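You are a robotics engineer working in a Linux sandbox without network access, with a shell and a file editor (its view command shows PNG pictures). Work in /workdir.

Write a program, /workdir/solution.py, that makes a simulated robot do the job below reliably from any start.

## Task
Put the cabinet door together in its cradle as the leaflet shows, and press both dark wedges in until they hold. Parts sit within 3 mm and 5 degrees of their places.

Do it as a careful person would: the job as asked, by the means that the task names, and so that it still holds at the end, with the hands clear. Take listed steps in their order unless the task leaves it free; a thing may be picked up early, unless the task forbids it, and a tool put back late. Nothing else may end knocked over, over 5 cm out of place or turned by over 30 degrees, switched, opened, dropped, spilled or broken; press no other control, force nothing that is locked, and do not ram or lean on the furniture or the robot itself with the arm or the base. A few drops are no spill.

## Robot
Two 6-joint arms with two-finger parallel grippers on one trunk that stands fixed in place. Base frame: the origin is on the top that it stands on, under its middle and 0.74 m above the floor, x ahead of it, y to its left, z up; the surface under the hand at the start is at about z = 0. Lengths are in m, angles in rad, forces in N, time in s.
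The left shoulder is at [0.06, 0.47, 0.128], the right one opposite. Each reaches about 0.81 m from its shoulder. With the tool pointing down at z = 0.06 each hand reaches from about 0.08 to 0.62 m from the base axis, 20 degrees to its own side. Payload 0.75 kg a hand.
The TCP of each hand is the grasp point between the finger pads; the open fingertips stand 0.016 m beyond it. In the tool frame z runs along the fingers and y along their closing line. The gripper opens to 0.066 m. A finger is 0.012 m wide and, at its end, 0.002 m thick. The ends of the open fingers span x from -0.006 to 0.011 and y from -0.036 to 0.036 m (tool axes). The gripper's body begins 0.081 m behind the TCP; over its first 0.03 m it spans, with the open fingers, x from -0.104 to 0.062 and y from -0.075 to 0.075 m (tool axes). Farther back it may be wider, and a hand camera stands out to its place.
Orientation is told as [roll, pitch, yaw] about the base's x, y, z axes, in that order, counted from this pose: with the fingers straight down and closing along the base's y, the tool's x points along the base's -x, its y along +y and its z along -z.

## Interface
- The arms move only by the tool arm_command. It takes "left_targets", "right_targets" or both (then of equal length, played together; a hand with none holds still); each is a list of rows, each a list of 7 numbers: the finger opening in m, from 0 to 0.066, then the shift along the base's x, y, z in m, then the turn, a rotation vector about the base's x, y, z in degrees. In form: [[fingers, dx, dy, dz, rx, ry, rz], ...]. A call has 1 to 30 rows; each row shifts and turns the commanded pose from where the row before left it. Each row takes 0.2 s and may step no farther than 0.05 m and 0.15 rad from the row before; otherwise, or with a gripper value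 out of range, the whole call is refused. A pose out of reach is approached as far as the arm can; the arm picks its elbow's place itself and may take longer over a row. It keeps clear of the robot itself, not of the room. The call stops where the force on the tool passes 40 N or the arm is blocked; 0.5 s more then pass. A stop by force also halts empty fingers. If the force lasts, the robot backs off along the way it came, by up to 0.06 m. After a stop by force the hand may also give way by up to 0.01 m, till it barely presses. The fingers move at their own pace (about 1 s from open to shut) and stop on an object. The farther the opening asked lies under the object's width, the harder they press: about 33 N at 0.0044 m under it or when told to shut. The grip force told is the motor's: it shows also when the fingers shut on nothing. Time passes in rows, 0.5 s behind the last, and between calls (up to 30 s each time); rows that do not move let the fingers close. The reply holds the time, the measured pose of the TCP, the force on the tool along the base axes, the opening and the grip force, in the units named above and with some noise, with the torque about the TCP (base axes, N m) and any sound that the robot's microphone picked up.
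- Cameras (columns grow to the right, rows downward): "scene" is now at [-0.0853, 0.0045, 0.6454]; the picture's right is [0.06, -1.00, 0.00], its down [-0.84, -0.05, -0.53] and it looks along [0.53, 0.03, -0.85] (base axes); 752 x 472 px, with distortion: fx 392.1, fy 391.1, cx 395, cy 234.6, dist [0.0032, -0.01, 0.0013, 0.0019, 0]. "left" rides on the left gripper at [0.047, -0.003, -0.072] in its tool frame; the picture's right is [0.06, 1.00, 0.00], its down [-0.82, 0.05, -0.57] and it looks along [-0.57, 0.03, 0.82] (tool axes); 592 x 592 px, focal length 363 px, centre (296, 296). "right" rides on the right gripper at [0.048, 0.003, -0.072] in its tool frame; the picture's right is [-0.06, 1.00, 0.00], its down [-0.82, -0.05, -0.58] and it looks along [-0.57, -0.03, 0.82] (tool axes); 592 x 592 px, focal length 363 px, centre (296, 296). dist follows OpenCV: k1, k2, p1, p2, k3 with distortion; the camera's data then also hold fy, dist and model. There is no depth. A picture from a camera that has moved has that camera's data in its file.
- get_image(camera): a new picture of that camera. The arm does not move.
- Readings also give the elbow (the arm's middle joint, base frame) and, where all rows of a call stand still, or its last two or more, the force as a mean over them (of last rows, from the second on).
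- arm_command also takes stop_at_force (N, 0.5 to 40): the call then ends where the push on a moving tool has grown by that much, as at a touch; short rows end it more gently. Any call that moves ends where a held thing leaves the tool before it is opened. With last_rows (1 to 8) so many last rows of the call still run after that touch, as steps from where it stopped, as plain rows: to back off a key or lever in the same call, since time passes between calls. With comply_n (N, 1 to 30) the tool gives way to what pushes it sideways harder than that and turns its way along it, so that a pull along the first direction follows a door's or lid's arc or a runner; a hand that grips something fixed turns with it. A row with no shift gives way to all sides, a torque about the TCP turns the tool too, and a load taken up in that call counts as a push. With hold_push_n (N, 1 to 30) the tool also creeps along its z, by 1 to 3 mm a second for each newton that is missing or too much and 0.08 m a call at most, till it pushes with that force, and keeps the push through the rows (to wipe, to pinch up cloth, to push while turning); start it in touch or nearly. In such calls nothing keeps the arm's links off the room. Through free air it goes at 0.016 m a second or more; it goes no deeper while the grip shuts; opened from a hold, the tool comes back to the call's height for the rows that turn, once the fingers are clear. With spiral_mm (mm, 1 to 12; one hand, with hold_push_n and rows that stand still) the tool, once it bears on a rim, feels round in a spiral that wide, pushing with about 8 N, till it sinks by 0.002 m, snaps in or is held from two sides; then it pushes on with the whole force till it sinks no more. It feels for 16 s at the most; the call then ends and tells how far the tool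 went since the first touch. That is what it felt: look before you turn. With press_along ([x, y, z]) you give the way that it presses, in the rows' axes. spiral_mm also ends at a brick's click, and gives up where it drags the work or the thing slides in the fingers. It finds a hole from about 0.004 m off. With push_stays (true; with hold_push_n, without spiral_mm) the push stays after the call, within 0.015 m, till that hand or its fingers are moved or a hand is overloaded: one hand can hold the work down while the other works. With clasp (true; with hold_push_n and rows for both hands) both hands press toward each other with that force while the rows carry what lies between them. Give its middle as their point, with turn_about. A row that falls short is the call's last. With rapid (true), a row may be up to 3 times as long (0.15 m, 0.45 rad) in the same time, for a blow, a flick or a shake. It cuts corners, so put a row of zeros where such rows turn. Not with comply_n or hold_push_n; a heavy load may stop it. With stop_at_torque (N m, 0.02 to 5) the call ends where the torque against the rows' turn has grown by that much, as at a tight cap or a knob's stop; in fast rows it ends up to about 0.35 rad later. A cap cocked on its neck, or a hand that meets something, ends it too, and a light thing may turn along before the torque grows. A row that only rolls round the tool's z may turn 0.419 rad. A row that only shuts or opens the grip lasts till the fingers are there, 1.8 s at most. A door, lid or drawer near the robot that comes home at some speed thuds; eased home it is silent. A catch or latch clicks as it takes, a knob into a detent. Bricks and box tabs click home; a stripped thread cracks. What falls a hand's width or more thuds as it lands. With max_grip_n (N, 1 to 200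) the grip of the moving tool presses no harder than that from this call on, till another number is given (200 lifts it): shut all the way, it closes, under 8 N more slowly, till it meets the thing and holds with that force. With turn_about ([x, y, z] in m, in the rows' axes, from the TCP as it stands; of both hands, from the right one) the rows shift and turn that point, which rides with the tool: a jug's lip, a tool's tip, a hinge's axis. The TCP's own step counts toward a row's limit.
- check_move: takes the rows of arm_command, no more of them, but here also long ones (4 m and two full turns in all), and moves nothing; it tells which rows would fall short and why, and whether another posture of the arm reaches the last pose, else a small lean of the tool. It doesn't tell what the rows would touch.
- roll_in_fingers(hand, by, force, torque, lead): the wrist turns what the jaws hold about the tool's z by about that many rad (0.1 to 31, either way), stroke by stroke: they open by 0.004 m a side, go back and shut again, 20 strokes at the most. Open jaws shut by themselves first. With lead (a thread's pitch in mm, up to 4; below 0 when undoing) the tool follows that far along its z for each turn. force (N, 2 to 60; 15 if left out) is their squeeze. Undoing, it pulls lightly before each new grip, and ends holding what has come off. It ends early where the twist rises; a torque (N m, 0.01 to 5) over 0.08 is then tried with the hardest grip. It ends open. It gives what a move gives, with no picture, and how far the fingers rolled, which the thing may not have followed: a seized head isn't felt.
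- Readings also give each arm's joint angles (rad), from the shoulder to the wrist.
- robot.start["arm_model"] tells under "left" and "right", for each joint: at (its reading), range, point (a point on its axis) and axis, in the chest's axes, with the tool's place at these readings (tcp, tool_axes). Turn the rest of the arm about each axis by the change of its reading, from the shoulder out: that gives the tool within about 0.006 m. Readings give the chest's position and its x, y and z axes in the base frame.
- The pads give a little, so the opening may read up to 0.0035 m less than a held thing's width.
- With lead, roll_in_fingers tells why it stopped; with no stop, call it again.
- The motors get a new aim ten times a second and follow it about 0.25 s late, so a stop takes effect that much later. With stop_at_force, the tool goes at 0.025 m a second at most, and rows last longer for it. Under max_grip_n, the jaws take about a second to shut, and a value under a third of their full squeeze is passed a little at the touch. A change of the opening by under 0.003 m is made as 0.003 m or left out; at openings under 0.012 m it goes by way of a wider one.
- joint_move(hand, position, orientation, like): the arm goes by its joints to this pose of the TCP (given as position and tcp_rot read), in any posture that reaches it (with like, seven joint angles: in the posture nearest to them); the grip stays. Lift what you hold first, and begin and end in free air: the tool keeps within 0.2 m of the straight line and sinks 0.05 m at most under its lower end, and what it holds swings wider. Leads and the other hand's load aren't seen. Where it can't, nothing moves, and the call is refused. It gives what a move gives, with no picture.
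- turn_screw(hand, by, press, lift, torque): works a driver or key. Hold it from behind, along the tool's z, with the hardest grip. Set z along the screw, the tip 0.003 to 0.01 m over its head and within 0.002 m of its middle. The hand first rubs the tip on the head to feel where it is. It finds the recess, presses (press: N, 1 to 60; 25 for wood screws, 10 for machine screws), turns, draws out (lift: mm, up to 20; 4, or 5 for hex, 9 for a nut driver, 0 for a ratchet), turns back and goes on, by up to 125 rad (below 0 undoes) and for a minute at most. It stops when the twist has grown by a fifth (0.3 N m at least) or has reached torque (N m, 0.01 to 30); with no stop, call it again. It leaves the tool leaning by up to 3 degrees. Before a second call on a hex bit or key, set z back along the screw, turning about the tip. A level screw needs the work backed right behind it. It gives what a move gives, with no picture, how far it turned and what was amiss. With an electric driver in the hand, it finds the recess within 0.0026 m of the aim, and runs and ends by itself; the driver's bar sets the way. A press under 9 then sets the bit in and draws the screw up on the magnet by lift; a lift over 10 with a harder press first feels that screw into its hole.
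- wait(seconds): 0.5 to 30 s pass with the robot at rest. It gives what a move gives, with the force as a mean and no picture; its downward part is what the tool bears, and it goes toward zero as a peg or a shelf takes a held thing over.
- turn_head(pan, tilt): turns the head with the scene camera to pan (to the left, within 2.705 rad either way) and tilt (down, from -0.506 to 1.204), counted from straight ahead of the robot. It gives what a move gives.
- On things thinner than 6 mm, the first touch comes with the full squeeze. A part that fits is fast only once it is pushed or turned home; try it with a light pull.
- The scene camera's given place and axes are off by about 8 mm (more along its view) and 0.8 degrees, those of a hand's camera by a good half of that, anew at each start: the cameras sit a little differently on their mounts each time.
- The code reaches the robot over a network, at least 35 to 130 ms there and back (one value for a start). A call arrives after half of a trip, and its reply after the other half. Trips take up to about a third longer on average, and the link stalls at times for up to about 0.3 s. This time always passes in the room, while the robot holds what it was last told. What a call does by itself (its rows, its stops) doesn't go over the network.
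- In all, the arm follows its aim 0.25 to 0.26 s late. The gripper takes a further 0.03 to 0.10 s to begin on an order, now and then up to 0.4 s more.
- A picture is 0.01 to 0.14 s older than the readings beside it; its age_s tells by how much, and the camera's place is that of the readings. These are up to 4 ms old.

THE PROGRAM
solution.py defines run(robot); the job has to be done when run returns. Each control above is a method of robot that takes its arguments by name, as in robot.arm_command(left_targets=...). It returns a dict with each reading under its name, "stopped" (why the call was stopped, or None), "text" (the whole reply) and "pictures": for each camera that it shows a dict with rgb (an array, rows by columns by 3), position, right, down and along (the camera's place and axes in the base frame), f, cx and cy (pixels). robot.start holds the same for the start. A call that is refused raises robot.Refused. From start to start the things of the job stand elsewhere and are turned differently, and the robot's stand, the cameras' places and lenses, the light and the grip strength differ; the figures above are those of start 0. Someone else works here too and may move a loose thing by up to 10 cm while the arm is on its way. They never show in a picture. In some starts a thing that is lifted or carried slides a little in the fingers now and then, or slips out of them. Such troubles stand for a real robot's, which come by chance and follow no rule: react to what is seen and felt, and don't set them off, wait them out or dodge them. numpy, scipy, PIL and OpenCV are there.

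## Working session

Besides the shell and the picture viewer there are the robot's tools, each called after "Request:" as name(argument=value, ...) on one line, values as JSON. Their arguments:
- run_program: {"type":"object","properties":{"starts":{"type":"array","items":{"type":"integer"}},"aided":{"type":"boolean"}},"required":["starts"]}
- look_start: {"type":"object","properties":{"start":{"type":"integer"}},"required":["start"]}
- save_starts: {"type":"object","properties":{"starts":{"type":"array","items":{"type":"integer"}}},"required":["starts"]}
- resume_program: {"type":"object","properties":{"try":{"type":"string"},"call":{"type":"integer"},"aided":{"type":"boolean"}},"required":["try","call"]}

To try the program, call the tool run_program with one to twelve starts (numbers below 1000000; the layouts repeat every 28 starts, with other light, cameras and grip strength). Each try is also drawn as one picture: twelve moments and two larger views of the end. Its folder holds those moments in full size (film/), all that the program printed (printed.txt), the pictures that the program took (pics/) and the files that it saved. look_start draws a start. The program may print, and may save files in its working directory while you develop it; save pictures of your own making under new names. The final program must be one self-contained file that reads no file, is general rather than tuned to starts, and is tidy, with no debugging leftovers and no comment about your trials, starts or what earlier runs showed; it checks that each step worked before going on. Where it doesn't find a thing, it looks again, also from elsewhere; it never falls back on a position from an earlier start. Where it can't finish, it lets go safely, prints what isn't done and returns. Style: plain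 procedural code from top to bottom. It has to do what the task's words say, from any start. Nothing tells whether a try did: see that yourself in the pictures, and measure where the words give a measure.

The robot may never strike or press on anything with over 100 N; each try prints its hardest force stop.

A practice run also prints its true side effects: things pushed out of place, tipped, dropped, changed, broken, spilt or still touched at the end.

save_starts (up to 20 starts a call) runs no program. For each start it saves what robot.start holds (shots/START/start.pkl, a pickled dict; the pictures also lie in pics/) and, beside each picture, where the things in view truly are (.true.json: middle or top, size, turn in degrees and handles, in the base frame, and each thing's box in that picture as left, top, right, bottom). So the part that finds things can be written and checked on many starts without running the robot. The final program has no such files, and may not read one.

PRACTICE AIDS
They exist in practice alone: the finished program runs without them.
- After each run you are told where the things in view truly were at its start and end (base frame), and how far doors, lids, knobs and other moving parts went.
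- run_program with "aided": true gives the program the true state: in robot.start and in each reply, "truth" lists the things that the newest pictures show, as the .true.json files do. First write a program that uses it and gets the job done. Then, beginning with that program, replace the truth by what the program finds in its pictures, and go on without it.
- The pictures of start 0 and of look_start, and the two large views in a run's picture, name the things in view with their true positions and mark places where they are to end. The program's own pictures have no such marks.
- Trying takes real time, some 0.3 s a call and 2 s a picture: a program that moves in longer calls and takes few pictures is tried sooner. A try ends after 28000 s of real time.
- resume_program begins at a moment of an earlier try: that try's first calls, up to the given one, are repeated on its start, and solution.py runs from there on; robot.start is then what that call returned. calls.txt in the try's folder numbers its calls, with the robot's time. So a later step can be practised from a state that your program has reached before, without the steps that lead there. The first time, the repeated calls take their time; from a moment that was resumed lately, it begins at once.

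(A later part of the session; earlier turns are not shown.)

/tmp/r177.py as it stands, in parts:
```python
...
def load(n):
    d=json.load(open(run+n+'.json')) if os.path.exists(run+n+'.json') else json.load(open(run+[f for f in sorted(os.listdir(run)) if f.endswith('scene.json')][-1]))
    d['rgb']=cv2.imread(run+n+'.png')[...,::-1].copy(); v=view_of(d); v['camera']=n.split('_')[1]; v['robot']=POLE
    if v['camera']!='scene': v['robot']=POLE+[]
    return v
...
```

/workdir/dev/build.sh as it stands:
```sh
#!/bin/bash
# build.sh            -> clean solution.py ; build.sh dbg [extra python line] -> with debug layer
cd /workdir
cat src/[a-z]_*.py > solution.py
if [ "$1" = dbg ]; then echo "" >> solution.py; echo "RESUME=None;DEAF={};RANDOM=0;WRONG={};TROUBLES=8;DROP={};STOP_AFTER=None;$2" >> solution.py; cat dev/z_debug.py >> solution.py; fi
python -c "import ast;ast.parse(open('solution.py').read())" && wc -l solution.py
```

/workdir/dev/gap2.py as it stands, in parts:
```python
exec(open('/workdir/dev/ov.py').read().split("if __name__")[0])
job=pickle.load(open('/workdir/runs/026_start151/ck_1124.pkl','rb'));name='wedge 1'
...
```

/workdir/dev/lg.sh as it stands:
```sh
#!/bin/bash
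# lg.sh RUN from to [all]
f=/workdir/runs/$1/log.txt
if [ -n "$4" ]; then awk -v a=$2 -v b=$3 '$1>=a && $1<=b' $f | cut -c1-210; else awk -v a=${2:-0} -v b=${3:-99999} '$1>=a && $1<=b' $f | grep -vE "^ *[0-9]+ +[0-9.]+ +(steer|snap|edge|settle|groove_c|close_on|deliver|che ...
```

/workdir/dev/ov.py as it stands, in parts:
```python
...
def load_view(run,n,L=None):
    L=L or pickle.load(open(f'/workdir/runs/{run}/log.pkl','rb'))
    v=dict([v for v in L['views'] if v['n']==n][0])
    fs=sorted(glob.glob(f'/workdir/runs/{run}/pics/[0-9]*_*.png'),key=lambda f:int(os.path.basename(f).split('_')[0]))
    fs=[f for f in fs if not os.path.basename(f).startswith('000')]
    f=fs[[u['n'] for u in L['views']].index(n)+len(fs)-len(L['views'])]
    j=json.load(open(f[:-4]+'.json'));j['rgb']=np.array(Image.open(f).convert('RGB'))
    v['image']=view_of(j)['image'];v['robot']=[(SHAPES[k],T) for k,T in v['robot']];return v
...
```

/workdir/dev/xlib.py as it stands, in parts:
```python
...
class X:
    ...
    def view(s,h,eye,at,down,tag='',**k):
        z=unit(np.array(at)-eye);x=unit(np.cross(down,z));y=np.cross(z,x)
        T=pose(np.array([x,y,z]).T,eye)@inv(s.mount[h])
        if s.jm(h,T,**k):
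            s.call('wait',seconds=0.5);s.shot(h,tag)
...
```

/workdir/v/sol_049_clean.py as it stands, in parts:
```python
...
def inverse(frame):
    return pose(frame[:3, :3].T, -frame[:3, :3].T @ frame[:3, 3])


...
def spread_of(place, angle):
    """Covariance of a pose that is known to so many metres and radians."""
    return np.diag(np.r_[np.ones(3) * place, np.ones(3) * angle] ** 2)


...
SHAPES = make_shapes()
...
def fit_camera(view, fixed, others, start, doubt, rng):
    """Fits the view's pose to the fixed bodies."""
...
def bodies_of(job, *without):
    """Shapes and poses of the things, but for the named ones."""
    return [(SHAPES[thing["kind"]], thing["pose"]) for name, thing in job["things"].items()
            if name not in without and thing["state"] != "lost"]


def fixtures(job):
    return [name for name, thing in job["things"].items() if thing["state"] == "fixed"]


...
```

View /workdir/runs/049_start249/film.png

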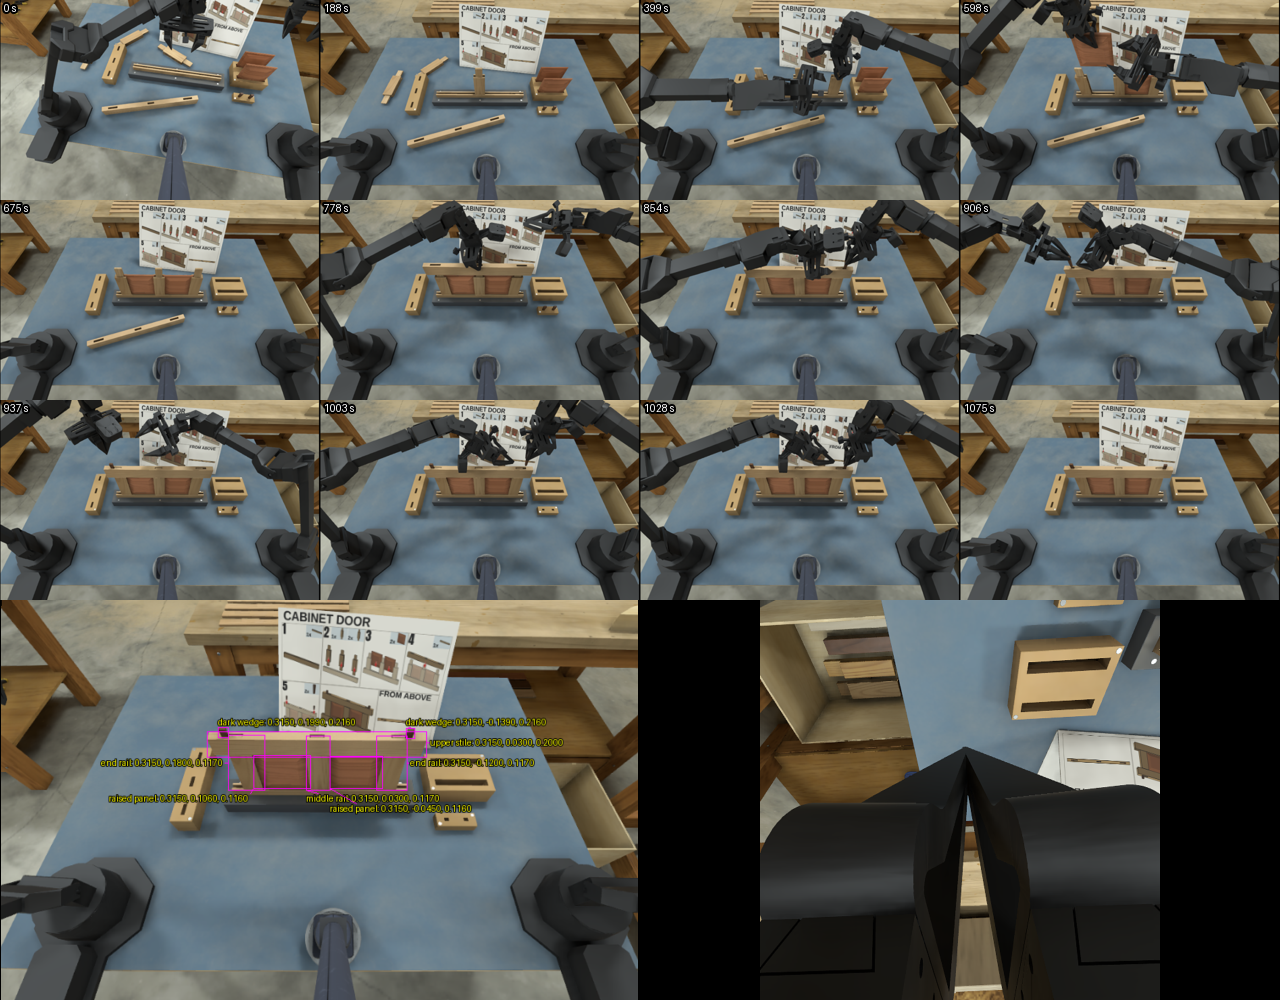

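```bash
cd /workdir; dev/build.sh dbg "TROUBLES=30;RANDOM=0"; df -h /workdir | tail -1
```

```text
2777 solution.py
/dev/vda        252G   24G   59G  29% /
```

Request:
run_program(starts=[249,260,261,262,263,264,265,266,267,268,269,270])

```text
start 249: the program ran to its end; ended at 988 s after 827 calls; force stops 0; side effects: none; picture: runs/050_start249/film.png
truly, at the start (base frame, m): upper stile middle [0.147, 0.115, 0.023], turned 107.0 degrees; end rail middle [0.521, 0.3, 0.01], turned 47.0 degrees; middle rail middle [0.444, 0.054, 0.01], turned 151.0 degrees; end rail middle [0.39, 0.475, 0.01], turned -96.0 degrees; raised panel middle [0.334, -0.3, 0.074], turned -90.0 degrees; raised panel middle [0.398, -0.3, 0.074], turned -90.0 degrees; dark wedge middle [0.25, -0.258, 0.028], turned -90.0 degrees; dark wedge middle [0.25, -0.302, 0.028], turned -90.0 degrees; lower stile middle [0.315, 0.03, 0.035], turned -90.0 degrees; door leaflet middle [0.602, -0.07, 0.133], turned -98.0 degrees
truly, at the end (base frame, m): upper stile middle [0.315, 0.03, 0.2], turned -90.0 degrees; end rail middle [0.315, 0.18, 0.117], turned -90.0 degrees; middle rail middle [0.315, 0.03, 0.117], turned 90.0 degrees; end rail middle [0.315, -0.12, 0.117], turned 90.0 degrees; raised panel middle [0.315, -0.046, 0.116], turned -90.0 degrees; raised panel middle [0.315, 0.104, 0.116], turned 90.0 degrees; dark wedge middle [0.315, 0.199, 0.216], turned -89.0 degrees; dark wedge middle [0.315, -0.139, 0.216], turned -89.0 degrees
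The door is together and both wedges hold.
calls 824 clock 987 real 1329 cpu 149

start 260: the program ran to its end; ended at 1112 s after 961 calls; force stops 0; side effects: none; picture: runs/050_start260/film.png
truly, at the start (base frame, m): upper stile middle [0.375, -0.099, 0.023], turned -103.0 degrees; end rail middle [0.039, 0.219, 0.01], turned 126.0 degrees; middle rail middle [0.394, 0.434, 0.01], turned 105.0 degrees; end rail middle [0.401, 0.211, 0.01], turned -148.0 degrees; raised panel middle [0.234, -0.3, 0.074], turned -90.0 degrees; raised panel middle [0.298, -0.3, 0.074], turned -90.0 degrees; dark wedge middle [0.15, -0.258, 0.028], turned -90.0 degrees; dark wedge middle [0.15, -0.302, 0.028], turned -90.0 degrees; lower stile middle [0.215, 0.03, 0.035], turned -90.0 degrees; door leaflet middle [0.586, 0.042, 0.133], turned -90.0 degrees
truly, at the end (base frame, m): upper stile middle [0.215, 0.03, 0.2], turned -90.0 degrees; end rail middle [0.215, 0.18, 0.117], turned -90.0 degrees; middle rail middle [0.215, 0.03, 0.117], turned -90.0 degrees; end rail middle [0.215, -0.12, 0.117], turned 90.0 degrees; raised panel middle [0.215, -0.046, 0.116], turned -90.0 degrees; raised panel middle [0.214, 0.104, 0.116], turned 90.0 degrees; dark wedge middle [0.215, 0.199, 0.216], turned 90.0 degrees; dark wedge middle [0.215, -0.139, 0.216], turned 89.0 degrees
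Trouble: the rail is not where it was.
Trouble: the upper stile slipped out of the hand.
The door is together and both wedges hold.
calls 953 clock 1112 real 1430 cpu 160

start 261: the program ran to its end; ended at 938 s after 830 calls; force stops 0; side effects: none; picture: runs/050_start261/film.png
truly, at the start (base frame, m): upper stile middle [0.172, 0.078, 0.023], turned -117.0 degrees; end rail middle [0.569, 0.335, 0.01], turned 67.0 degrees; middle rail middle [0.427, 0.044, 0.023], turned -105.0 degrees; end rail middle [0.467, 0.208, 0.01], turned 29.0 degrees; raised panel middle [0.334, -0.3, 0.074], turned -90.0 degrees; raised panel middle [0.398, -0.3, 0.074], turned -90.0 degrees; dark wedge middle [0.25, -0.258, 0.028], turned -90.0 degrees; dark wedge middle [0.25, -0.302, 0.028], turned -90.0 degrees; lower stile middle [0.315, 0.03, 0.035], turned -90.0 degrees; door leaflet middle [0.568, -0.106, 0.133], turned -87.0 degrees
truly, at the end (base frame, m): upper stile middle [0.315, 0.03, 0.2], turned -90.0 degrees; end rail middle [0.315, -0.12, 0.117], turned 90.0 degrees; middle rail middle [0.315, 0.03, 0.117], turned -90.0 degrees; end rail middle [0.315, 0.18, 0.117], turned -90.0 degrees; raised panel middle [0.315, -0.046, 0.116], turned -90.0 degrees; raised panel middle [0.315, 0.104, 0.116], turned -90.0 degrees; dark wedge middle [0.315, 0.199, 0.216], turned 88.0 degrees; dark wedge middle [0.315, -0.139, 0.216], turned -90.0 degrees
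The door is together and both wedges hold.
calls 819 clock 938 real 1301 cpu 152

start 262: the program ran to its end; ended at 1080 s after 1005 calls; force stops 0; side effects: none; picture: runs/050_start262/film.png
truly, at the start (base frame, m): upper stile middle [0.133, 0.105, 0.023], turned -95.0 degrees; end rail middle [0.405, 0.165, 0.023], turned -44.0 degrees; middle rail middle [0.415, 0.284, 0.01], turned 152.0 degrees; end rail middle [0.392, 0.097, 0.01], turned 48.0 degrees; raised panel middle [0.234, -0.3, 0.074], turned -90.0 degrees; raised panel middle [0.298, -0.3, 0.074], turned -90.0 degrees; dark wedge middle [0.15, -0.258, 0.028], turned -90.0 degrees; dark wedge middle [0.15, -0.302, 0.028], turned -90.0 degrees; lower stile middle [0.215, 0.03, 0.035], turned -90.0 degrees; door leaflet middle [0.584, 0.03, 0.133], turned -90.0 degrees
truly, at the end (base frame, m): upper stile middle [0.215, 0.029, 0.2], turned 90.0 degrees; end rail middle [0.215, 0.179, 0.117], turned -90.0 degrees; middle rail middle [0.215, 0.029, 0.117], turned -90.0 degrees; end rail middle [0.215, -0.121, 0.117], turned 90.0 degrees; raised panel middle [0.215, -0.046, 0.116], turned -90.0 degrees; raised panel middle [0.215, 0.104, 0.116], turned -90.0 degrees; dark wedge middle [0.215, 0.198, 0.216], turned 90.0 degrees; dark wedge middle [0.215, -0.14, 0.216], turned 89.0 degrees
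Trouble: the right hand's camera doesn't make out the cradle.
Trouble: the right hand's camera doesn't make out the cradle.
The door is together and both wedges hold.
calls 1001 clock 1080 real 1462 cpu 177

start 263: the program ran to its end; ended at 953 s after 881 calls; force stops 0; side effects: none; picture: runs/050_start263/film.png
truly, at the start (base frame, m): upper stile middle [0.174, 0.004, 0.023], turned 103.0 degrees; end rail middle [0.479, 0.112, 0.01], turned -89.0 degrees; middle rail middle [0.558, 0.389, 0.01], turned 25.0 degrees; end rail middle [0.475, 0.397, 0.01], turned 177.0 degrees; raised panel middle [0.334, -0.3, 0.074], turned -90.0 degrees; raised panel middle [0.398, -0.3, 0.074], turned -90.0 degrees; dark wedge middle [0.25, -0.258, 0.028], turned -90.0 degrees; dark wedge middle [0.25, -0.302, 0.028], turned -90.0 degrees; lower stile middle [0.315, 0.03, 0.035], turned -90.0 degrees; door leaflet middle [0.686, 0.035, 0.133], turned -90.0 degrees
truly, at the end (base frame, m): upper stile middle [0.315, 0.031, 0.2], turned -90.0 degrees; end rail middle [0.315, 0.18, 0.117], turned -90.0 degrees; middle rail middle [0.315, 0.031, 0.117], turned -90.0 degrees; end rail middle [0.315, -0.12, 0.117], turned 90.0 degrees; raised panel middle [0.315, -0.045, 0.116], turned -90.0 degrees; raised panel middle [0.315, 0.105, 0.116], turned -90.0 degrees; dark wedge middle [0.315, 0.2, 0.216], turned -90.0 degrees; dark wedge middle [0.315, -0.138, 0.216], turned -90.0 degrees
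Trouble: the rail is not where it was.
The door is together and both wedges hold.
calls 877 clock 953 real 1310 cpu 153

start 264: the program ran to its end; ended at 1052 s after 859 calls; force stops 0; side effects: none; picture: runs/050_start264/film.png
truly, at the start (base frame, m): upper stile middle [0.235, -0.039, 0.023], turned -90.0 degrees; end rail middle [0.165, 0.043, 0.01], turned -167.0 degrees; middle rail middle [0.09, 0.159, 0.01], turned -47.0 degrees; end rail middle [0.377, 0.126, 0.023], turned -86.0 degrees; raised panel middle [0.334, -0.35, 0.074], turned -90.0 degrees; raised panel middle [0.398, -0.35, 0.074], turned -90.0 degrees; dark wedge middle [0.25, -0.308, 0.028], turned -90.0 degrees; dark wedge middle [0.25, -0.352, 0.028], turned -90.0 degrees; lower stile middle [0.315, -0.02, 0.035], turned -90.0 degrees; door leaflet middle [0.633, -0.106, 0.133], turned -104.0 degrees
truly, at the end (base frame, m): upper stile middle [0.315, -0.02, 0.2], turned -90.0 degrees; end rail middle [0.315, 0.13, 0.117], turned -90.0 degrees; middle rail middle [0.315, -0.02, 0.117], turned -90.0 degrees; end rail middle [0.315, -0.17, 0.117], turned 90.0 degrees; raised panel middle [0.315, -0.095, 0.116], turned -90.0 degrees; raised panel middle [0.315, 0.054, 0.116], turned -90.0 degrees; dark wedge middle [0.315, -0.189, 0.216], turned -90.0 degrees; dark wedge middle [0.315, 0.149, 0.216], turned 90.0 degrees
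Trouble: the rail slipped out of the hand.
The door is together and both wedges hold.
calls 854 clock 1051 real 1366 cpu 172

start 265: the program ran to its end; ended at 1015 s after 916 calls; force stops 0; side effects: none; picture: runs/050_start265/film.png
truly, at the start (base frame, m): upper stile middle [0.134, 0.068, 0.023], turned -76.0 degrees; end rail middle [0.424, 0.067, 0.01], turned 28.0 degrees; middle rail middle [0.49, 0.321, 0.01], turned 137.0 degrees; end rail middle [0.334, 0.459, 0.01], turned -112.0 degrees; raised panel middle [0.334, -0.3, 0.074], turned -90.0 degrees; raised panel middle [0.398, -0.3, 0.074], turned -90.0 degrees; dark wedge middle [0.25, -0.258, 0.028], turned -90.0 degrees; dark wedge middle [0.25, -0.302, 0.028], turned -90.0 degrees; lower stile middle [0.315, 0.03, 0.035], turned -90.0 degrees; door leaflet middle [0.67, 0.167, 0.133], turned -83.0 degrees
truly, at the end (base frame, m): upper stile middle [0.315, 0.031, 0.2], turned 90.0 degrees; end rail middle [0.315, -0.12, 0.117], turned 90.0 degrees; middle rail middle [0.315, 0.03, 0.117], turned 90.0 degrees; end rail middle [0.315, 0.181, 0.117], turned -90.0 degrees; raised panel middle [0.315, -0.045, 0.116], turned -90.0 degrees; raised panel middle [0.315, 0.106, 0.116], turned 90.0 degrees; dark wedge middle [0.315, 0.2, 0.216], turned -90.0 degrees; dark wedge middle [0.315, -0.138, 0.216], turned -90.0 degrees
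Trouble: the rail is not where it was.
The door is together and both wedges hold.
calls 913 clock 1015 real 1353 cpu 162

start 266: the program ran to its end; ended at 998 s after 899 calls; force stops 0; side effects: none; picture: runs/050_start266/film.png
truly, at the start (base frame, m): upper stile middle [0.207, -0.11, 0.023], turned -79.0 degrees; end rail middle [0.517, 0.147, 0.01], turned -95.0 degrees; middle rail middle [0.224, 0.3, 0.01], turned -89.0 degrees; end rail middle [0.402, 0.004, 0.01], turned -15.0 degrees; raised panel middle [0.334, -0.4, 0.074], turned -90.0 degrees; raised panel middle [0.398, -0.4, 0.074], turned -90.0 degrees; dark wedge middle [0.25, -0.358, 0.028], turned -90.0 degrees; dark wedge middle [0.25, -0.402, 0.028], turned -90.0 degrees; lower stile middle [0.315, -0.07, 0.035], turned -90.0 degrees; door leaflet middle [0.61, -0.177, 0.133], turned -73.0 degrees
truly, at the end (base frame, m): upper stile middle [0.315, -0.07, 0.2], turned 90.0 degrees; end rail middle [0.315, -0.22, 0.117], turned 90.0 degrees; middle rail middle [0.315, -0.07, 0.117], turned 90.0 degrees; end rail middle [0.315, 0.08, 0.117], turned -90.0 degrees; raised panel middle [0.315, -0.145, 0.116], turned 90.0 degrees; raised panel middle [0.315, 0.006, 0.116], turned 90.0 degrees; dark wedge middle [0.315, -0.239, 0.216], turned 93.0 degrees; dark wedge middle [0.314, 0.099, 0.216], turned 90.0 degrees
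Trouble: the rail has shifted.
Trouble: the fingers did not get hold of the end rail.
Trouble: the end rail has shifted.
The door is together and both wedges hold.
calls 884 clock 998 real 1341 cpu 152

start 267: the program ran to its end; ended at 965 s after 850 calls; force stops 0; side effects: none; picture: runs/050_start267/film.png
truly, at the start (base frame, m): upper stile middle [0.157, 0.102, 0.023], turned -93.0 degrees; end rail middle [0.32, 0.458, 0.01], turned -139.0 degrees; middle rail middle [0.246, 0.08, 0.01], turned 171.0 degrees; end rail middle [0.588, 0.292, 0.023], turned -119.0 degrees; raised panel middle [0.334, -0.3, 0.074], turned -90.0 degrees; raised panel middle [0.398, -0.3, 0.074], turned -90.0 degrees; dark wedge middle [0.25, -0.258, 0.028], turned -90.0 degrees; dark wedge middle [0.25, -0.302, 0.028], turned -90.0 degrees; lower stile middle [0.315, 0.03, 0.035], turned -90.0 degrees; door leaflet middle [0.594, -0.099, 0.133], turned -77.0 degrees
truly, at the end (base frame, m): upper stile middle [0.315, 0.03, 0.2], turned -90.0 degrees; end rail middle [0.315, -0.12, 0.117], turned 90.0 degrees; middle rail middle [0.315, 0.03, 0.117], turned -90.0 degrees; end rail middle [0.315, 0.18, 0.117], turned -90.0 degrees; raised panel middle [0.315, -0.045, 0.116], turned -90.0 degrees; raised panel middle [0.315, 0.104, 0.116], turned 90.0 degrees; dark wedge middle [0.314, 0.199, 0.216], turned 90.0 degrees; dark wedge middle [0.315, -0.139, 0.216], turned -89.0 degrees
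Trouble: the rail is not where it was.
The door is together and both wedges hold.
calls 843 clock 965 real 1304 cpu 149

start 268: the program ran to its end; ended at 961 s after 884 calls; force stops 0; side effects: none; picture: runs/050_start268/film.png
truly, at the start (base frame, m): upper stile middle [0.198, -0.001, 0.023], turned 99.0 degrees; end rail middle [0.544, 0.323, 0.01], turned -11.0 degrees; middle rail middle [0.345, 0.402, 0.01], turned -71.0 degrees; end rail middle [0.624, 0.498, 0.01], turned 63.0 degrees; raised panel middle [0.334, -0.3, 0.074], turned -90.0 degrees; raised panel middle [0.398, -0.3, 0.074], turned -90.0 degrees; dark wedge middle [0.25, -0.258, 0.028], turned -90.0 degrees; dark wedge middle [0.25, -0.302, 0.028], turned -90.0 degrees; lower stile middle [0.315, 0.03, 0.035], turned -90.0 degrees; door leaflet middle [0.645, -0.047, 0.133], turned -92.0 degrees
truly, at the end (base frame, m): upper stile middle [0.315, 0.03, 0.2], turned 90.0 degrees; end rail middle [0.315, -0.12, 0.117], turned 90.0 degrees; middle rail middle [0.315, 0.03, 0.117], turned -90.0 degrees; end rail middle [0.315, 0.18, 0.117], turned -90.0 degrees; raised panel middle [0.315, -0.045, 0.116], turned -90.0 degrees; raised panel middle [0.315, 0.105, 0.116], turned 90.0 degrees; dark wedge middle [0.316, 0.199, 0.216], turned 90.0 degrees; dark wedge middle [0.315, -0.139, 0.216], turned 90.0 degrees
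The door is together and both wedges hold.
calls 874 clock 961 real 1322 cpu 149

start 269: the program ran to its end; ended at 945 s after 858 calls; force stops 0; side effects: none; picture: runs/050_start269/film.png
truly, at the start (base frame, m): upper stile middle [0.245, -0.069, 0.023], turned -91.0 degrees; end rail middle [0.152, -0.08, 0.01], turned 4.0 degrees; middle rail middle [0.494, 0.222, 0.01], turned 147.0 degrees; end rail middle [0.19, 0.331, 0.01], turned 116.0 degrees; raised panel middle [0.334, -0.4, 0.074], turned -90.0 degrees; raised panel middle [0.398, -0.4, 0.074], turned -90.0 degrees; dark wedge middle [0.25, -0.358, 0.028], turned -90.0 degrees; dark wedge middle [0.25, -0.402, 0.028], turned -90.0 degrees; lower stile middle [0.315, -0.07, 0.035], turned -90.0 degrees; door leaflet middle [0.646, -0.138, 0.133], turned -77.0 degrees
truly, at the end (base frame, m): upper stile middle [0.315, -0.07, 0.2], turned -90.0 degrees; end rail middle [0.315, 0.081, 0.117], turned -90.0 degrees; middle rail middle [0.315, -0.07, 0.117], turned 90.0 degrees; end rail middle [0.315, -0.22, 0.117], turned 90.0 degrees; raised panel middle [0.315, -0.144, 0.116], turned -90.0 degrees; raised panel middle [0.315, 0.006, 0.116], turned -90.0 degrees; dark wedge middle [0.315, -0.239, 0.216], turned -89.0 degrees; dark wedge middle [0.315, 0.099, 0.216], turned 92.0 degrees
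Trouble: the rail is not where it was.
The door is together and both wedges hold.
calls 851 clock 945 real 1349 cpu 162

start 270: the program ran to its end; ended at 1017 s after 902 calls; force stops 0; side effects: none; picture: runs/050_start270/film.png
truly, at the start (base frame, m): upper stile middle [0.107, 0.049, 0.023], turned -95.0 degrees; end rail middle [0.5, 0.352, 0.01], turned 173.0 degrees; middle rail middle [0.202, 0.005, 0.01], turned -6.0 degrees; end rail middle [0.389, 0.472, 0.023], turned 99.0 degrees; raised panel middle [0.334, -0.3, 0.074], turned -90.0 degrees; raised panel middle [0.398, -0.3, 0.074], turned -90.0 degrees; dark wedge middle [0.25, -0.258, 0.028], turned -90.0 degrees; dark wedge middle [0.25, -0.302, 0.028], turned -90.0 degrees; lower stile middle [0.315, 0.03, 0.035], turned -90.0 degrees
truly, at the end (base frame, m): upper stile middle [0.315, 0.03, 0.2], turned -90.0 degrees; end rail middle [0.315, 0.18, 0.117], turned -90.0 degrees; middle rail middle [0.315, 0.03, 0.117], turned -90.0 degrees; end rail middle [0.315, -0.12, 0.117], turned 90.0 degrees; raised panel middle [0.315, -0.045, 0.116], turned -90.0 degrees; raised panel middle [0.315, 0.104, 0.116], turned 90.0 degrees; dark wedge middle [0.315, 0.199, 0.216], turned 91.0 degrees; dark wedge middle [0.315, -0.139, 0.216], turned 90.0 degrees
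The door is together and both wedges hold.
calls 892 clock 1017 real 1351 cpu 154
```

```bash
cd /workdir; dev/lg.sh 050_start262 0 260 a | grep -E "snap|TROUBLE|survey|find_jig|->" | head -90; cat dev/ov.py
```

```text
   0    0.0  find_jig 
   8    8.8   snap scene  UNFIT
   8    8.8   -> [216.78  11.96]
   8    8.8  survey 
  10   12.5   snap scene s0.93 n256 [0.0 0.0 -0.0|0.0 0.0 -0.0] 
  13   16.1   snap left s0.85 n452 [8.1 -22.4 -7.9|-0.6 -2.9 -1.6] 
  17   21.2   snap left s0.86 n287 [-3.7 -1.3 0.3|0.3 -0.6 0.2] 
  21   25.9   snap left s0.94 n263 [-7.0 -4.3 5.5|-0.1 0.4 -0.2] 
  25   31.6   snap left s0.94 n361 [-2.1 -0.2 1.0|0.1 -0.2 0.0] 
  28   34.6   snap left s0.84 n385 [-0.1 0.3 0.3|-0.1 -0.0 -0.0] 
  31   37.5   snap left s0.94 n464 [-0.1 -0.3 -0.6|0.0 0.0 -0.0] 
  37   45.5   snap right s0.00 n0 [0.0 0.0 0.0|0.0 0.0 0.0] UNFIT
  40   48.3   snap right s0.00 n0 [0.0 0.0 0.0|0.0 0.0 0.0] UNFIT
  43   50.8   snap right s0.00 n0 [0.0 0.0 0.0|0.0 0.0 0.0] UNFIT
  46   53.6   snap right s0.00 n0 [0.0 0.0 0.0|0.0 0.0 0.0] UNFIT
  49   56.1   snap right s0.00 n0 [0.0 0.0 0.0|0.0 0.0 0.0] UNFIT
  52   58.6   snap right s0.00 n0 [0.0 0.0 0.0|0.0 0.0 0.0] UNFIT
  55   61.0   snap right s0.00 n0 [0.0 0.0 0.0|0.0 0.0 0.0] UNFIT
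  58   63.9   snap right s0.00 n0 [0.0 0.0 0.0|0.0 0.0 0.0] UNFIT
  61   67.0   snap right s0.00 n0 [0.0 0.0 0.0|0.0 0.0 0.0] UNFIT
  64   70.2   snap right s0.00 n0 [0.0 0.0 0.0|0.0 0.0 0.0] UNFIT
  67   72.9   snap right s0.00 n0 [0.0 0.0 0.0|0.0 0.0 0.0] UNFIT
  70   75.8   snap right s0.00 n0 [0.0 0.0 0.0|0.0 0.0 0.0] UNFIT
  73   78.5   snap right s0.00 n0 [0.0 0.0 0.0|0.0 0.0 0.0] UNFIT
  76   81.0   snap right s0.00 n0 [0.0 0.0 0.0|0.0 0.0 0.0] UNFIT
  78   84.3  survey 
  80   85.3   snap scene s0.93 n256 [0.0 0.0 -0.0|-0.0 0.0 0.0] 
  83   89.2   snap left s0.84 n428 [0.2 -0.0 -0.1|-0.0 0.0 -0.0] 
  86   91.8   snap left s0.96 n403 [-0.6 -0.1 0.3|0.0 -0.1 0.1] 
  91   98.8   snap right s0.00 n0 [0.0 0.0 0.0|0.0 0.0 0.0] UNFIT
  94  101.6   snap right s0.00 n0 [0.0 0.0 0.0|0.0 0.0 0.0] UNFIT
  97  104.7   snap right s0.00 n0 [0.0 0.0 0.0|0.0 0.0 0.0] UNFIT
 100  107.4   snap right s0.00 n0 [0.0 0.0 0.0|0.0 0.0 0.0] UNFIT
 103  110.7   snap right s0.00 n0 [0.0 0.0 0.0|0.0 0.0 0.0] UNFIT
 106  113.9   snap right s0.00 n0 [0.0 0.0 0.0|0.0 0.0 0.0] UNFIT
 109  116.8   snap right s0.00 n0 [0.0 0.0 0.0|0.0 0.0 0.0] UNFIT
 112  119.8   snap right s0.00 n0 [0.0 0.0 0.0|0.0 0.0 0.0] UNFIT
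 115  122.6   snap right s0.00 n0 [0.0 0.0 0.0|0.0 0.0 0.0] UNFIT
 118  125.2   snap right s0.00 n0 [0.0 0.0 0.0|0.0 0.0 0.0] UNFIT
 121  128.0   snap right s0.00 n0 [0.0 0.0 0.0|0.0 0.0 0.0] UNFIT
 124  130.5   snap right s0.00 n0 [0.0 0.0 0.0|0.0 0.0 0.0] UNFIT
 127  133.4   snap right s0.00 n0 [0.0 0.0 0.0|0.0 0.0 0.0] UNFIT
 130  136.3   snap right s0.00 n0 [0.0 0.0 0.0|0.0 0.0 0.0] UNFIT
 131  138.6  survey 
 133  139.6   snap scene s0.93 n256 [0.0 -0.0 -0.0|-0.0 -0.0 0.0] 
 137  144.2   snap left s0.86 n395 [0.1 -0.2 -0.2|0.0 -0.0 -0.0] 
 140  146.8   snap left s0.90 n428 [0.2 -0.2 -0.3|0.0 -0.0 0.0] 
 146  155.0   snap right s0.00 n0 [0.0 0.0 0.0|0.0 0.0 0.0] UNFIT
 149  157.6   snap right s0.00 n0 [0.0 0.0 0.0|0.0 0.0 0.0] UNFIT
 152  160.2   snap right s0.61 n377 [-0.9 -17.5 11.3|2.4 1.2 0.1] 
 157  166.0   snap right s0.95 n359 [-0.6 -15.7 -4.5|-0.4 0.7 0.7] 
 160  170.4   snap right s0.95 n332 [0.0 0.1 -0.8|-1.3 0.4 -0.1] 
 165  176.3   snap right s0.91 n378 [-2.5 -3.2 -0.0|0.3 -0.4 -0.2] 
 168  179.2   snap right s0.90 n398 [-0.2 -0.7 -0.6|0.1 0.1 0.0] 
 171  181.7   snap right s0.90 n376 [-0.5 -0.5 -0.4|0.0 -0.0 0.0] 
 172  184.1    -> False
 172  184.1     -> score 0.60 s0.77 w0.43 n124 [586.47   8.91   3.28]
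 172  184.1    -> None
 172  184.1    -> False
 172  184.1     -> score 1.10 s0.97 w0.74 n219 [135.69  87.33  22.36]
 172  184.1    -> None
 172  184.1    -> False
 172  184.1     -> score 1.08 s0.54 w0.49 n319 [408.07 144.64  22.97]
 172  184.1    -> None
 176  197.2   snap left s0.90 n184 [1.4 0.8 -0.5|-0.2 0.2 -0.1] 
 178  200.2    -> False
 178  200.2     -> score 1.09 s0.78 w0.61 n324 [419.84 263.45   9.62]
 178  200.2    -> None
 178  200.2    -> False
 178  200.2     -> score 1.09 s0.72 w0.54 n331 [394.87  77.11   9.7 ]
 178  200.2    -> None
 178  200.2    -> False
 178  200.2     -> score 1.05 s0.83 w0.60 n268 [408.3  144.76  22.82]
 178  200.2    -> None
 178  200.2   -> [array([  6.61, -16.01,   1.01,  -0.66,  -9.32,  -7.93,   3.53,   4.4 ,  10.76,   2.15, -17.83, -54.16,  -5.05,  -4.32,   6.64,   7.09,  -1.05,   2.27]), array([ -3.68, -20.84,   1.78,   2.95, 
 180  212.7  snap scene s0.94 n254 [0.0 -0.0 0.0|0.0 0.0 -0.0] 
 186  219.8   snap scene s0.94 n100 [-0.0 -0.0 -0.1|-0.0 0.0 0.0] 
 187  219.8   snap right s0.84 n145 [0.3 1.1 1.4|-0.1 0.1 0.1] 
 189  222.4     edge [[1.4, 0.1, -0.7]] -> [[0.7, 1.5, -0.1]] F [-1. -6.  0.]
 189  222.4     -> 1.6
 193  225.8     edge [[-0.6, 0.9, 0.0]] -> [[-0.3, 0.8, -0.5]] F [ 0. -5. -0.]
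 194  226.8     edge [[-0.3, 0.8, -0.5]] -> [[1.6, 0.5, -0.6]] F [ 0. -1.  0.]
 195  227.7     edge [[1.6, 0.5, -0.6]] -> [[-0.2, -1.1, -1.2]] F [-0. -5.  1.]
 195  227.7     -> 1.6
 197  229.9    -> width 0.0196
 200  232.9   snap scene s0.89 n87 [-0.0 -0.0 -0.0|-0.0 -0.0 0.0] 
 201  232.9   snap right s0.78 n76 [0.1 0.1 0.3|0.0 0.0 0.0] 
 206  252.0    edge [[-0.1, -1.1, -1.4]] -> [[-0.1, -0.4, -2.2]] F [ 3.  2. -2.]
 206  252.0    -> 2.3
 211  256.6   snap right s0.72 n15 [-0.4 0.6 -0.1|-0.0 0.0 -0.0] UNFIT
# overlay: python dev/ov.py RUN thing n1 n2 ... [-z scale] : crops round the thing with edge samples
exec(open('/workdir/dev/lib.py').read())
from PIL import Image
def load_view(run,n,L=None):
    L=L or pickle.load(open(f'/workdir/runs/{run}/log.pkl','rb'))
    v=dict([v for v in L['views'] if v['n']==n][0])
    fs=sorted(glob.glob(f'/workdir/runs/{run}/pics/[0-9]*_*.png'),key=lambda f:int(os.path.basename(f).split('_')[0]))
    fs=[f for f in fs if not os.path.basename(f).startswith('000')]
    f=fs[[u['n'] for u in L['views']].index(n)+len(fs)-len(L['views'])]
    j=json.load(open(f[:-4]+'.json'));j['rgb']=np.array(Image.open(f).convert('RGB'))
    v['image']=view_of(j)['image'];v['robot']=[(SHAPES[k],T) for k,T in v['robot']];return v
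if __name__=='__main__':
    run,name=sys.argv[1:3];ims=[];L=pickle.load(open(f'/workdir/runs/{run}/log.pkl','rb'))
    for n in [int(a) for a in sys.argv[3:] if a[0]!='-']:
        v=load_view(run,n,L);job={'things':v['things']}
        if name=='all': im=dots(v,bodies_of(job),range(len(bodies_of(job))));ims.append(im);continue
        t=v['things'][name];B=[(SHAPES[t['kind']],t['pose'])]+bodies_of(job,name)
        px,d=project(v,apply(t['pose'],B[0][0]['points']));px=np.clip(px[d>.02],0,v['size']-1)
        c=(px.min(0)+px.max(0))/2;r=max(np.ptp(px,axis=0).max()/2+15,40);s=240/r
        S=max(1,int(np.ceil(s)));im=dots(v,B,[0],S) if '-raw' not in sys.argv else cv2.resize(np.clip(v['image'],0,255).astype(np.uint8),None,fx=S,fy=S,interpolation=cv2.INTER_CUBIC)
        im=cv2.warpAffine(im,np.array([[s/S,0,240-s*c[0]],[0,s/S,240-s*c[1]]]),(480,480));ims.append(im)
    grid(ims,min(len(ims),3))
```

```bash
cd /workdir; sed -n 1,260p src/d_see.py
```

```text
# ---------------------------------------------------------------- pictures

def cast(bodies, eye, rays):
    """Depth, material, surface normal and body number of what each ray meets first."""
    depth = np.where(rays[:, 2] < -1e-6, -eye[2] / np.minimum(rays[:, 2], -1e-6), 9.0)
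    material = np.where((depth < 5) & on_table(eye + rays * depth[:, None]), TABLE, UNKNOWN)
    normal = np.tile([0.0, 0.0, 1.0], (len(rays), 1))
    owner = np.full(len(rays), -1)
    for number, (shape, frame) in enumerate(bodies):
        start, ways = (eye - frame[:3, 3]) @ frame[:3, :3], rays @ frame[:3, :3] + 1e-12
        one, two = (shape["low"] - start) / ways, (shape["high"] - start) / ways
        near, far = np.minimum(one, two).max(1), np.maximum(one, two).min(1)
        met = np.nonzero((near <= far) & (far > 0) & (near < depth))[0]
        if not len(met):
            continue
        planes = shape["planes"]
        slope = (ways[met] @ planes[..., :3].reshape(-1, 3).T).reshape(len(met), *planes.shape[:2])
        slope[np.abs(slope) < 1e-12] = 1e-12
        cuts = -(planes[..., :3] @ start + planes[..., 3]) / slope
        entries = np.where(slope < 0, cuts, -9)
        face, entry = entries.argmax(2), entries.max(2)
        entry[(entry > np.where(slope > 0, cuts, 9).min(2)) | (entry <= 0)] = 99
        solid = entry.argmin(1)
        rows = np.nonzero(entry.min(1) < depth[met])[0]
        met, solid = met[rows], solid[rows]
        depth[met], material[met], owner[met] = entry[rows, solid], shape["material"], number
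        normal[met] = planes[solid, face[rows, solid], :3] @ frame[:3, :3].T
        for dot in shape["dots"]:
            material[met[np.linalg.norm(start + ways[met] * depth[met, None] - dot, axis=1) < 0.0038]] = WHITE
    return depth, material, normal, owner


def view_of(picture):
    """A picture without lens distortion, with its camera's told pose."""
    rgb, focus = picture["rgb"], picture["f"]
    centre = np.array([picture["cx"], picture["cy"]]) - 0.5
    if picture.get("dist") is not None:
        lens = np.array([[focus, 0, centre[0]], [0, picture.get("fy", focus), centre[1]], [0, 0, 1]])
        ideal = np.array([[focus, 0, centre[0]], [0, focus, centre[1]], [0, 0, 1]])
        maps = cv2.initUndistortRectifyMap(lens, np.array(picture["dist"], float), None, ideal,
                                           rgb.shape[1::-1], cv2.CV_32FC1)
        rgb = cv2.remap(rgb, *maps, cv2.INTER_CUBIC, borderMode=cv2.BORDER_REPLICATE)
    u, _, v = np.linalg.svd(np.array([picture["right"], picture["down"], picture["along"]]).T)
    return {"image": cv2.GaussianBlur(rgb.astype(np.float32), (0, 0), 0.6), "focus": focus, "centre": centre,
            "size": np.array(rgb.shape[1::-1]), "pose": pose(u @ v, picture["position"]), "robot": []}


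def project(view, points):
    seen = (points - view["pose"][:3, 3]) @ view["pose"][:3, :3]
    return seen[..., :2] / np.maximum(seen[..., 2:], 1e-4) * view["focus"] + view["centre"], seen[..., 2]


def rays_of(view, pixels):
    return np.c_[(pixels - view["centre"]) / view["focus"], np.ones(len(pixels))] @ view["pose"][:3, :3].T


def look_through(view, bodies, pixels):
    return cast(bodies + view["robot"], view["pose"][:3, 3], rays_of(view, pixels))


def in_frame(view, pixels, depth):
    return (depth > 0.02) & ((pixels > 3) & (pixels < view["size"] - 4)).all(-1)


def colours_at(view, pixels):
    column, row = np.clip(np.round(pixels).astype(int), 0, view["size"] - 1).T
    return view["image"][row, column]


def table_colour(view, bodies):
    """Logarithm of the bare table's colour in this view, or None if too little of it shows."""
    pixels = np.mgrid[8:view["size"][0]:16, 8:view["size"][1]:16].reshape(2, -1).T.astype(float)
    colours = np.log(colours_at(view, pixels[look_through(view, bodies, pixels)[1] == TABLE]) + 4)
    if len(colours) < 80:
        return None
    warmth, light = colours[:, 0] - colours[:, 2], colours.mean(1)
    alike = (np.abs(warmth - warmth[:, None]) < 0.07) & (np.abs(light - light[:, None]) < 0.15)
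    return np.median(colours[alike[alike.sum(1).argmax()]], 0)


# Per material: least and most warmth and redness against the table's colour, and its brightness.
LOOKS = np.array([[-9, 9, -9, 9, 0.5], [-0.3, 0.11, -9, 9, 0.62], [0.06, 0.36, -9, 9, 0.42],
                  [0.37, 9, -9, 0.145, 0.85], [0.6, 9, 0.17, 9, 0.55], [0.45, 9, 0.125, 0.23, 0.3],
                  [0.05, 0.45, -9, 9, 1.1], [0.07, 0.36, -9, 9, 1.1], [-9, 9, -9, 9, 0.15]])


def off_colour(view, colours, material):
    """How far these colours lie outside the material's range; not above zero if within it."""
    tint = np.log(colours + 4) - view["table"]
    warmth = tint[..., 0] - tint[..., 2]
    redness = tint[..., 0] - tint[..., 1] - 0.33 * warmth
    looks = np.moveaxis(LOOKS[material], -1, 0)
    glare = np.where(colours[..., 0] > 247, 0.3, 0.0)
    return np.maximum(np.maximum(looks[0] - warmth - glare, warmth - looks[1]),
                      np.maximum(looks[2] - redness - glare, redness - looks[3]))


# ---------------------------------------------------------------- fitting edges

def edge_samples(view, bodies, numbers, gap):
    """Points about gap pixels apart on those edges of the numbered bodies that should show."""
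    points = np.vstack([apply(bodies[n][1], bodies[n][0]["points"]) for n in numbers])
    ways = np.vstack([bodies[n][0]["ways"] @ bodies[n][1][:3, :3].T for n in numbers])
    pixels, depth = project(view, points)
    along = (project(view, points + 1e-4 * ways)[0] - pixels) / 1e-4
    scale = np.linalg.norm(along, axis=1)
    kept = np.nonzero(in_frame(view, pixels, depth) & (scale * depth > 0.15 * view["focus"])
                      & (np.arange(len(points)) * 0.618034 % 1 < scale * 0.002 / gap))[0]
    kept = kept[look_through(view, bodies, pixels[kept])[0] > depth[kept] - 4e-4]
    across = along[kept, ::-1] * [1, -1] / scale[kept, None]
    far, sides, normal, _ = look_through(view, bodies, np.vstack([pixels[kept] - 1.3 * across,
                                                                  pixels[kept] + 1.3 * across]))
    far, sides, normal = far.reshape(2, -1), sides.reshape(2, -1), normal.reshape(2, -1, 3)
    light = np.log(LOOKS[sides, 4] * (0.62 + 0.38 * np.maximum(normal[..., 2], -0.5)))
    flat = ((sides[0] == sides[1]) & ((normal[0] * normal[1]).sum(1) > 0.98)
            & (np.abs(far[0] - far[1]) < 0.003 + 0.01 * depth[kept]))
    shows = ~flat & ~((sides == ROBOT) & (far < depth[kept] + 0.003)).any(0)
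    step = np.where((sides != UNKNOWN).all(0), light[1] - light[0], 0)
    return {"points": points[kept][shows], "pixels": pixels[kept][shows], "depth": depth[kept][shows],
            "across": across[shows], "sides": sides[:, shows], "step": step[shows]}


def edge_slopes(view, samples, centre):
    """Pixels that each sample moves across its edge as the body is nudged about centre."""
    ray = (samples["pixels"] - view["centre"]) / view["focus"]
    pull = np.c_[samples["across"], -(samples["across"] * ray).sum(1)] * view["focus"] / samples["depth"][:, None]
    pull = pull @ view["pose"][:3, :3].T
    return np.c_[pull, np.cross(samples["points"] - centre, pull)]


def edges_near(view, samples, reach):
    """Offsets and worths of the likeliest picture edges within reach pixels of each sample."""
    steps = np.arange(-2 * reach - 5, 2 * reach + 6) * 0.5
    line = samples["pixels"][:, None] + steps[:, None] * samples["across"][:, None]
    colours = 0
    for aside in (-1.5, 0, 1.5):
        spots = (line + aside * (samples["across"][:, ::-1] * [-1, 1])[:, None]).astype(np.float32)
        colours = colours + cv2.remap(view["image"], spots[..., 0], spots[..., 1], cv2.INTER_LINEAR,
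                                      borderMode=cv2.BORDER_REPLICATE) / 3
    light = colours.mean(2)
    change = colours[:, 6:-2] - colours[:, 2:-6]
    contrast = np.sqrt((change ** 2).mean(2))
    strength = contrast / (np.maximum(light[:, :-8], light[:, 8:]) * 0.7 + 45)
    worth = strength / (strength + 0.08) * np.clip(strength / 0.04 - 0.5, 0, 1)
    for side, part in zip(samples["sides"], (np.s_[:, :-8], np.s_[:, 8:])):
        wrong = off_colour(view, colours[part], side[:, None]) - 2 / (light[part] + 3)
        worth *= np.clip(1 - wrong / 0.15, 0.05, 1)
    shaded = (samples["sides"][0] == samples["sides"][1]) | (samples["sides"] == WHITE).any(0)
    reverse = (np.abs(samples["step"]) > 0.25)[:, None] & (change.mean(2) * samples["step"][:, None] < 0)
    worth *= np.where(reverse, np.where(shaded, 0.3, 0.7)[:, None], 1)
    before, here, after = contrast[:, :-2], contrast[:, 1:-1], contrast[:, 2:]
    worth = worth[:, 1:-1] * ((here >= before) & (here > after))
    offsets = steps[5:-5] + 0.25 * np.clip((before - after) / np.minimum(before - 2 * here + after, -1e-6), -1, 1)
    best = np.argsort(-worth, axis=1)[:, :3 + reach // 10]
    return np.take_along_axis(offsets, best, 1), np.take_along_axis(worth, best, 1)


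def best_change(slopes, offsets, worth, root, reach, rng):
    """Anneals toward the change, among those that root allows, that puts most samples on edges."""
    moves = (slopes @ root).astype(np.float32)
    steps = np.arange(-2 * reach, 2 * reach + 1, dtype=np.float32) * 0.5
    gaps = (steps[None, None] - offsets.T[..., None].astype(np.float32)) ** 2
    rows = np.arange(len(moves)) * len(steps)
    tries = np.vstack([np.zeros(6), rng.normal(size=(1500, 6)) * rng.uniform(0.5, 1.3, (1500, 1))])
    stiffness = moves.T @ moves / len(moves)
    width = max(np.sqrt(np.trace(stiffness)) / 3, 1.0)
    while True:
        table = (np.exp(gaps * np.float32(-0.5 / width ** 2)) * worth.T[..., None]).max(0).ravel()
        scatter = np.linalg.cholesky(np.linalg.inv(stiffness / (0.6 * width) ** 2 + 4 * np.eye(6)))
        for _ in range(2):
            cells = np.clip((tries.astype(np.float32) @ moves.T * 2 + 2 * reach + 0.5).astype(int), 0, 4 * reach)
            best = tries[np.argsort(0.002 * (tries ** 2).sum(1) - table[cells + rows].mean(1))[:40]]
            tries = np.vstack([best, np.repeat(best, 12, 0)
                               + rng.normal(size=(480, 6)) @ scatter.T * rng.uniform(0.2, 1, (480, 1))])
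        if width <= 1:
            return root @ best[0]
        width = max(width * 0.65, 1.0)


def align(gather, start, doubt, rng):
    """Fits a pose to picture edges. gather(pose, gap) lists (view, samples, slopes) for that pose.

    Gives the pose, the weight of what was seen, and the share of the outline that was found.
    """
    frame, root, prior = start, np.linalg.cholesky(doubt), np.linalg.inv(doubt)
    unseen = {"pose": start, "weight": np.zeros((6, 6)), "support": 0.0, "worth": 0.0, "count": 0}
    for share, width in ((1, 0), (0.35, 0), (0, 2.5), (0, 1.4), (0, 1)):
        seen = [item for item in gather(frame, 8 if share else 3) if len(item[2])]
        if sum(len(item[2]) for item in seen) < 8:
            return unseen
        slopes = np.vstack([item[2] for item in seen])
        blur = np.sqrt(((slopes @ root * share) ** 2).sum(1).mean())
        if share and blur < 1.2:
            continue
        reach = int(min(90, 3 * blur + 5))
        offsets, worth = map(np.vstack, zip(*(edges_near(view, samples, reach) for view, samples, _ in seen)))
        if share:
            frame = nudged(frame, best_change(slopes, offsets, worth, root * share, reach, rng))
            continue
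        nearest = (worth * np.exp(-0.5 * (offsets / width) ** 2)).argmax(1)[:, None]
        offsets, worth = np.take_along_axis(offsets, nearest, 1)[:, 0], np.take_along_axis(worth, nearest, 1)[:, 0]
        change = np.zeros(6)
        for _ in range(4):
            trust = worth / (1 + ((offsets - slopes @ change) / (0.5 * width)) ** 2) ** 2
            weight = slopes.T @ (slopes * trust[:, None])
            change = np.linalg.solve(weight + prior, slopes.T @ (trust * offsets) - prior @ difference(frame, start))
        frame = nudged(frame, change)
    worth = worth * (np.abs(offsets - slopes @ change) < 1.2)
    sides = np.hstack([item[1]["sides"] for item in seen])
    outline = (sides[0] != sides[1]) & (sides != UNKNOWN).all(0)
    return {"pose": frame, "weight": weight, "worth": float(worth.mean()), "count": int(outline.sum()),
            "support": float((worth[outline] > 0.2).sum() / (outline.sum() + 3))}


def fit_camera(view, fixed, others, start, doubt, rng):
    """Fits the view's pose to the fixed bodies."""
    def gather(frame, gap):
        moved = {**view, "pose": frame}
        samples = edge_samples(moved, fixed + others, range(len(fixed)), gap)
        return [(moved, samples, -edge_slopes(moved, samples, frame[:3, 3]))]
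    return align(gather, start, doubt, rng)


def fit_body(views, shape, others, start, doubt, rng):
    """Fits one body's pose to several views."""
    def gather(frame, gap):
        each = [edge_samples(view, [(shape, frame)] + others, [0], gap) for view in views]
        return [(view, samples, edge_slopes(view, samples, frame[:3, 3])) for view, samples in zip(views, each)]
    return align(gather, start, doubt, rng)


def sharpness(view, body, others):
    """The weight with which this view would fix the body's pose, going by the edges that should show."""
    samples = edge_samples(view, [body] + others, [0], 3)
    slopes, sides = edge_slopes(view, samples, body[1][:3, 3]), samples["sides"]
    worth = np.where(sides[0] == sides[1], np.clip(np.abs(samples["step"]), 0.03, 0.4), 0.7)
    return slopes.T @ (slopes * np.where((sides == UNKNOWN).any(0), 0.15, worth)[:, None])


def showing(view, points, others):
    """Which of the points lie in the picture and are not hidden."""
    pixels, depth = project(view, points)
    shown = in_frame(view, pixels, depth)
    shown[shown] = look_through(view, others, pixels[shown])[0] > depth[shown] - 0.002
    return shown


def clearest(views, body, others, count):
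    """The views that show the body best, from directions that differ."""
    ways = np.array([view["pose"][:3, 3] - body[1][:3, 3] for view in views])
    far = np.linalg.norm(ways, axis=1)
    points = apply(body[1], body[0]["skin"][:40])
    worth = np.array([showing(view, points, others).mean() for view in views]) ** 2 / far ** 0.5
    ways = ways / far[:, None]
    chosen = []
    while len(chosen) < count and worth.max() > 0:
        chosen.append(views[worth.argmax()])
        worth = worth * np.minimum(np.linalg.norm(ways - ways[worth.argmax()], axis=1) / 0.6, 1)
    return chosen
```

```bash
cd /workdir; export OMP_NUM_THREADS=1 OPENBLAS_NUM_THREADS=1; python dev/ov.py 050_start262 all 37 46 64 100 152 157; cat > dev/t262.py <<'E'
src=open('/workdir/dev/ov.py').read().split("if __name__")[0];exec(src)
run='050_start262';L=pickle.load(open(f'/workdir/runs/{run}/log.pkl','rb'))
_es=edge_samples
for n in (37,46,64,100):
    v=load_view(run,n,L);job={'things':v['things']};names=fixtures(job)
    fixed,others=[(SHAPES[k],job['things'][k]['pose']) for k in names],bodies_of(job,*names)
    def edge_samples(view,bodies,numbers,gap):
        s=_es(view,bodies,numbers,gap);t=_es({**view,'robot':[]},bodies,numbers,gap)
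        print('  moved (cam axes) mm',((inverse(v['pose'])@view['pose'])[:3,3]*1000).round(),'samples',len(s['points']),'without robot',len(t['points']));return s
    print(n,v['pose'][:3,3]);r=fit_camera(v,fixed,others,v['pose'],spread_of(.012,.04),np.random.default_rng(0));print(r['support'],r['count'])
E
python dev/t262.py
```

```text
37 [ 0.308 -0.158  0.46 ]
  moved (cam axes) mm [0. 0. 0.] samples 255 without robot 255
  moved (cam axes) mm [ -4.  16. -19.] samples 0 without robot 239
0.0 0
46 [ 0.335 -0.191  0.484]
  moved (cam axes) mm [0. 0. 0.] samples 234 without robot 234
  moved (cam axes) mm [ -9.  15. -22.] samples 0 without robot 224
0.0 0
64 [ 0.269 -0.184  0.497]
  moved (cam axes) mm [0. 0. 0.] samples 250 without robot 250
  moved (cam axes) mm [  6.  18. -17.] samples 0 without robot 240
0.0 0
100 [ 0.225 -0.112  0.557]
  moved (cam axes) mm [0. 0. 0.] samples 221 without robot 221
  moved (cam axes) mm [ -5.  17. -14.] samples 128 without robot 210
  moved (cam axes) mm [ -4.  16. -16.] samples 0 without robot 571
0.0 0
```

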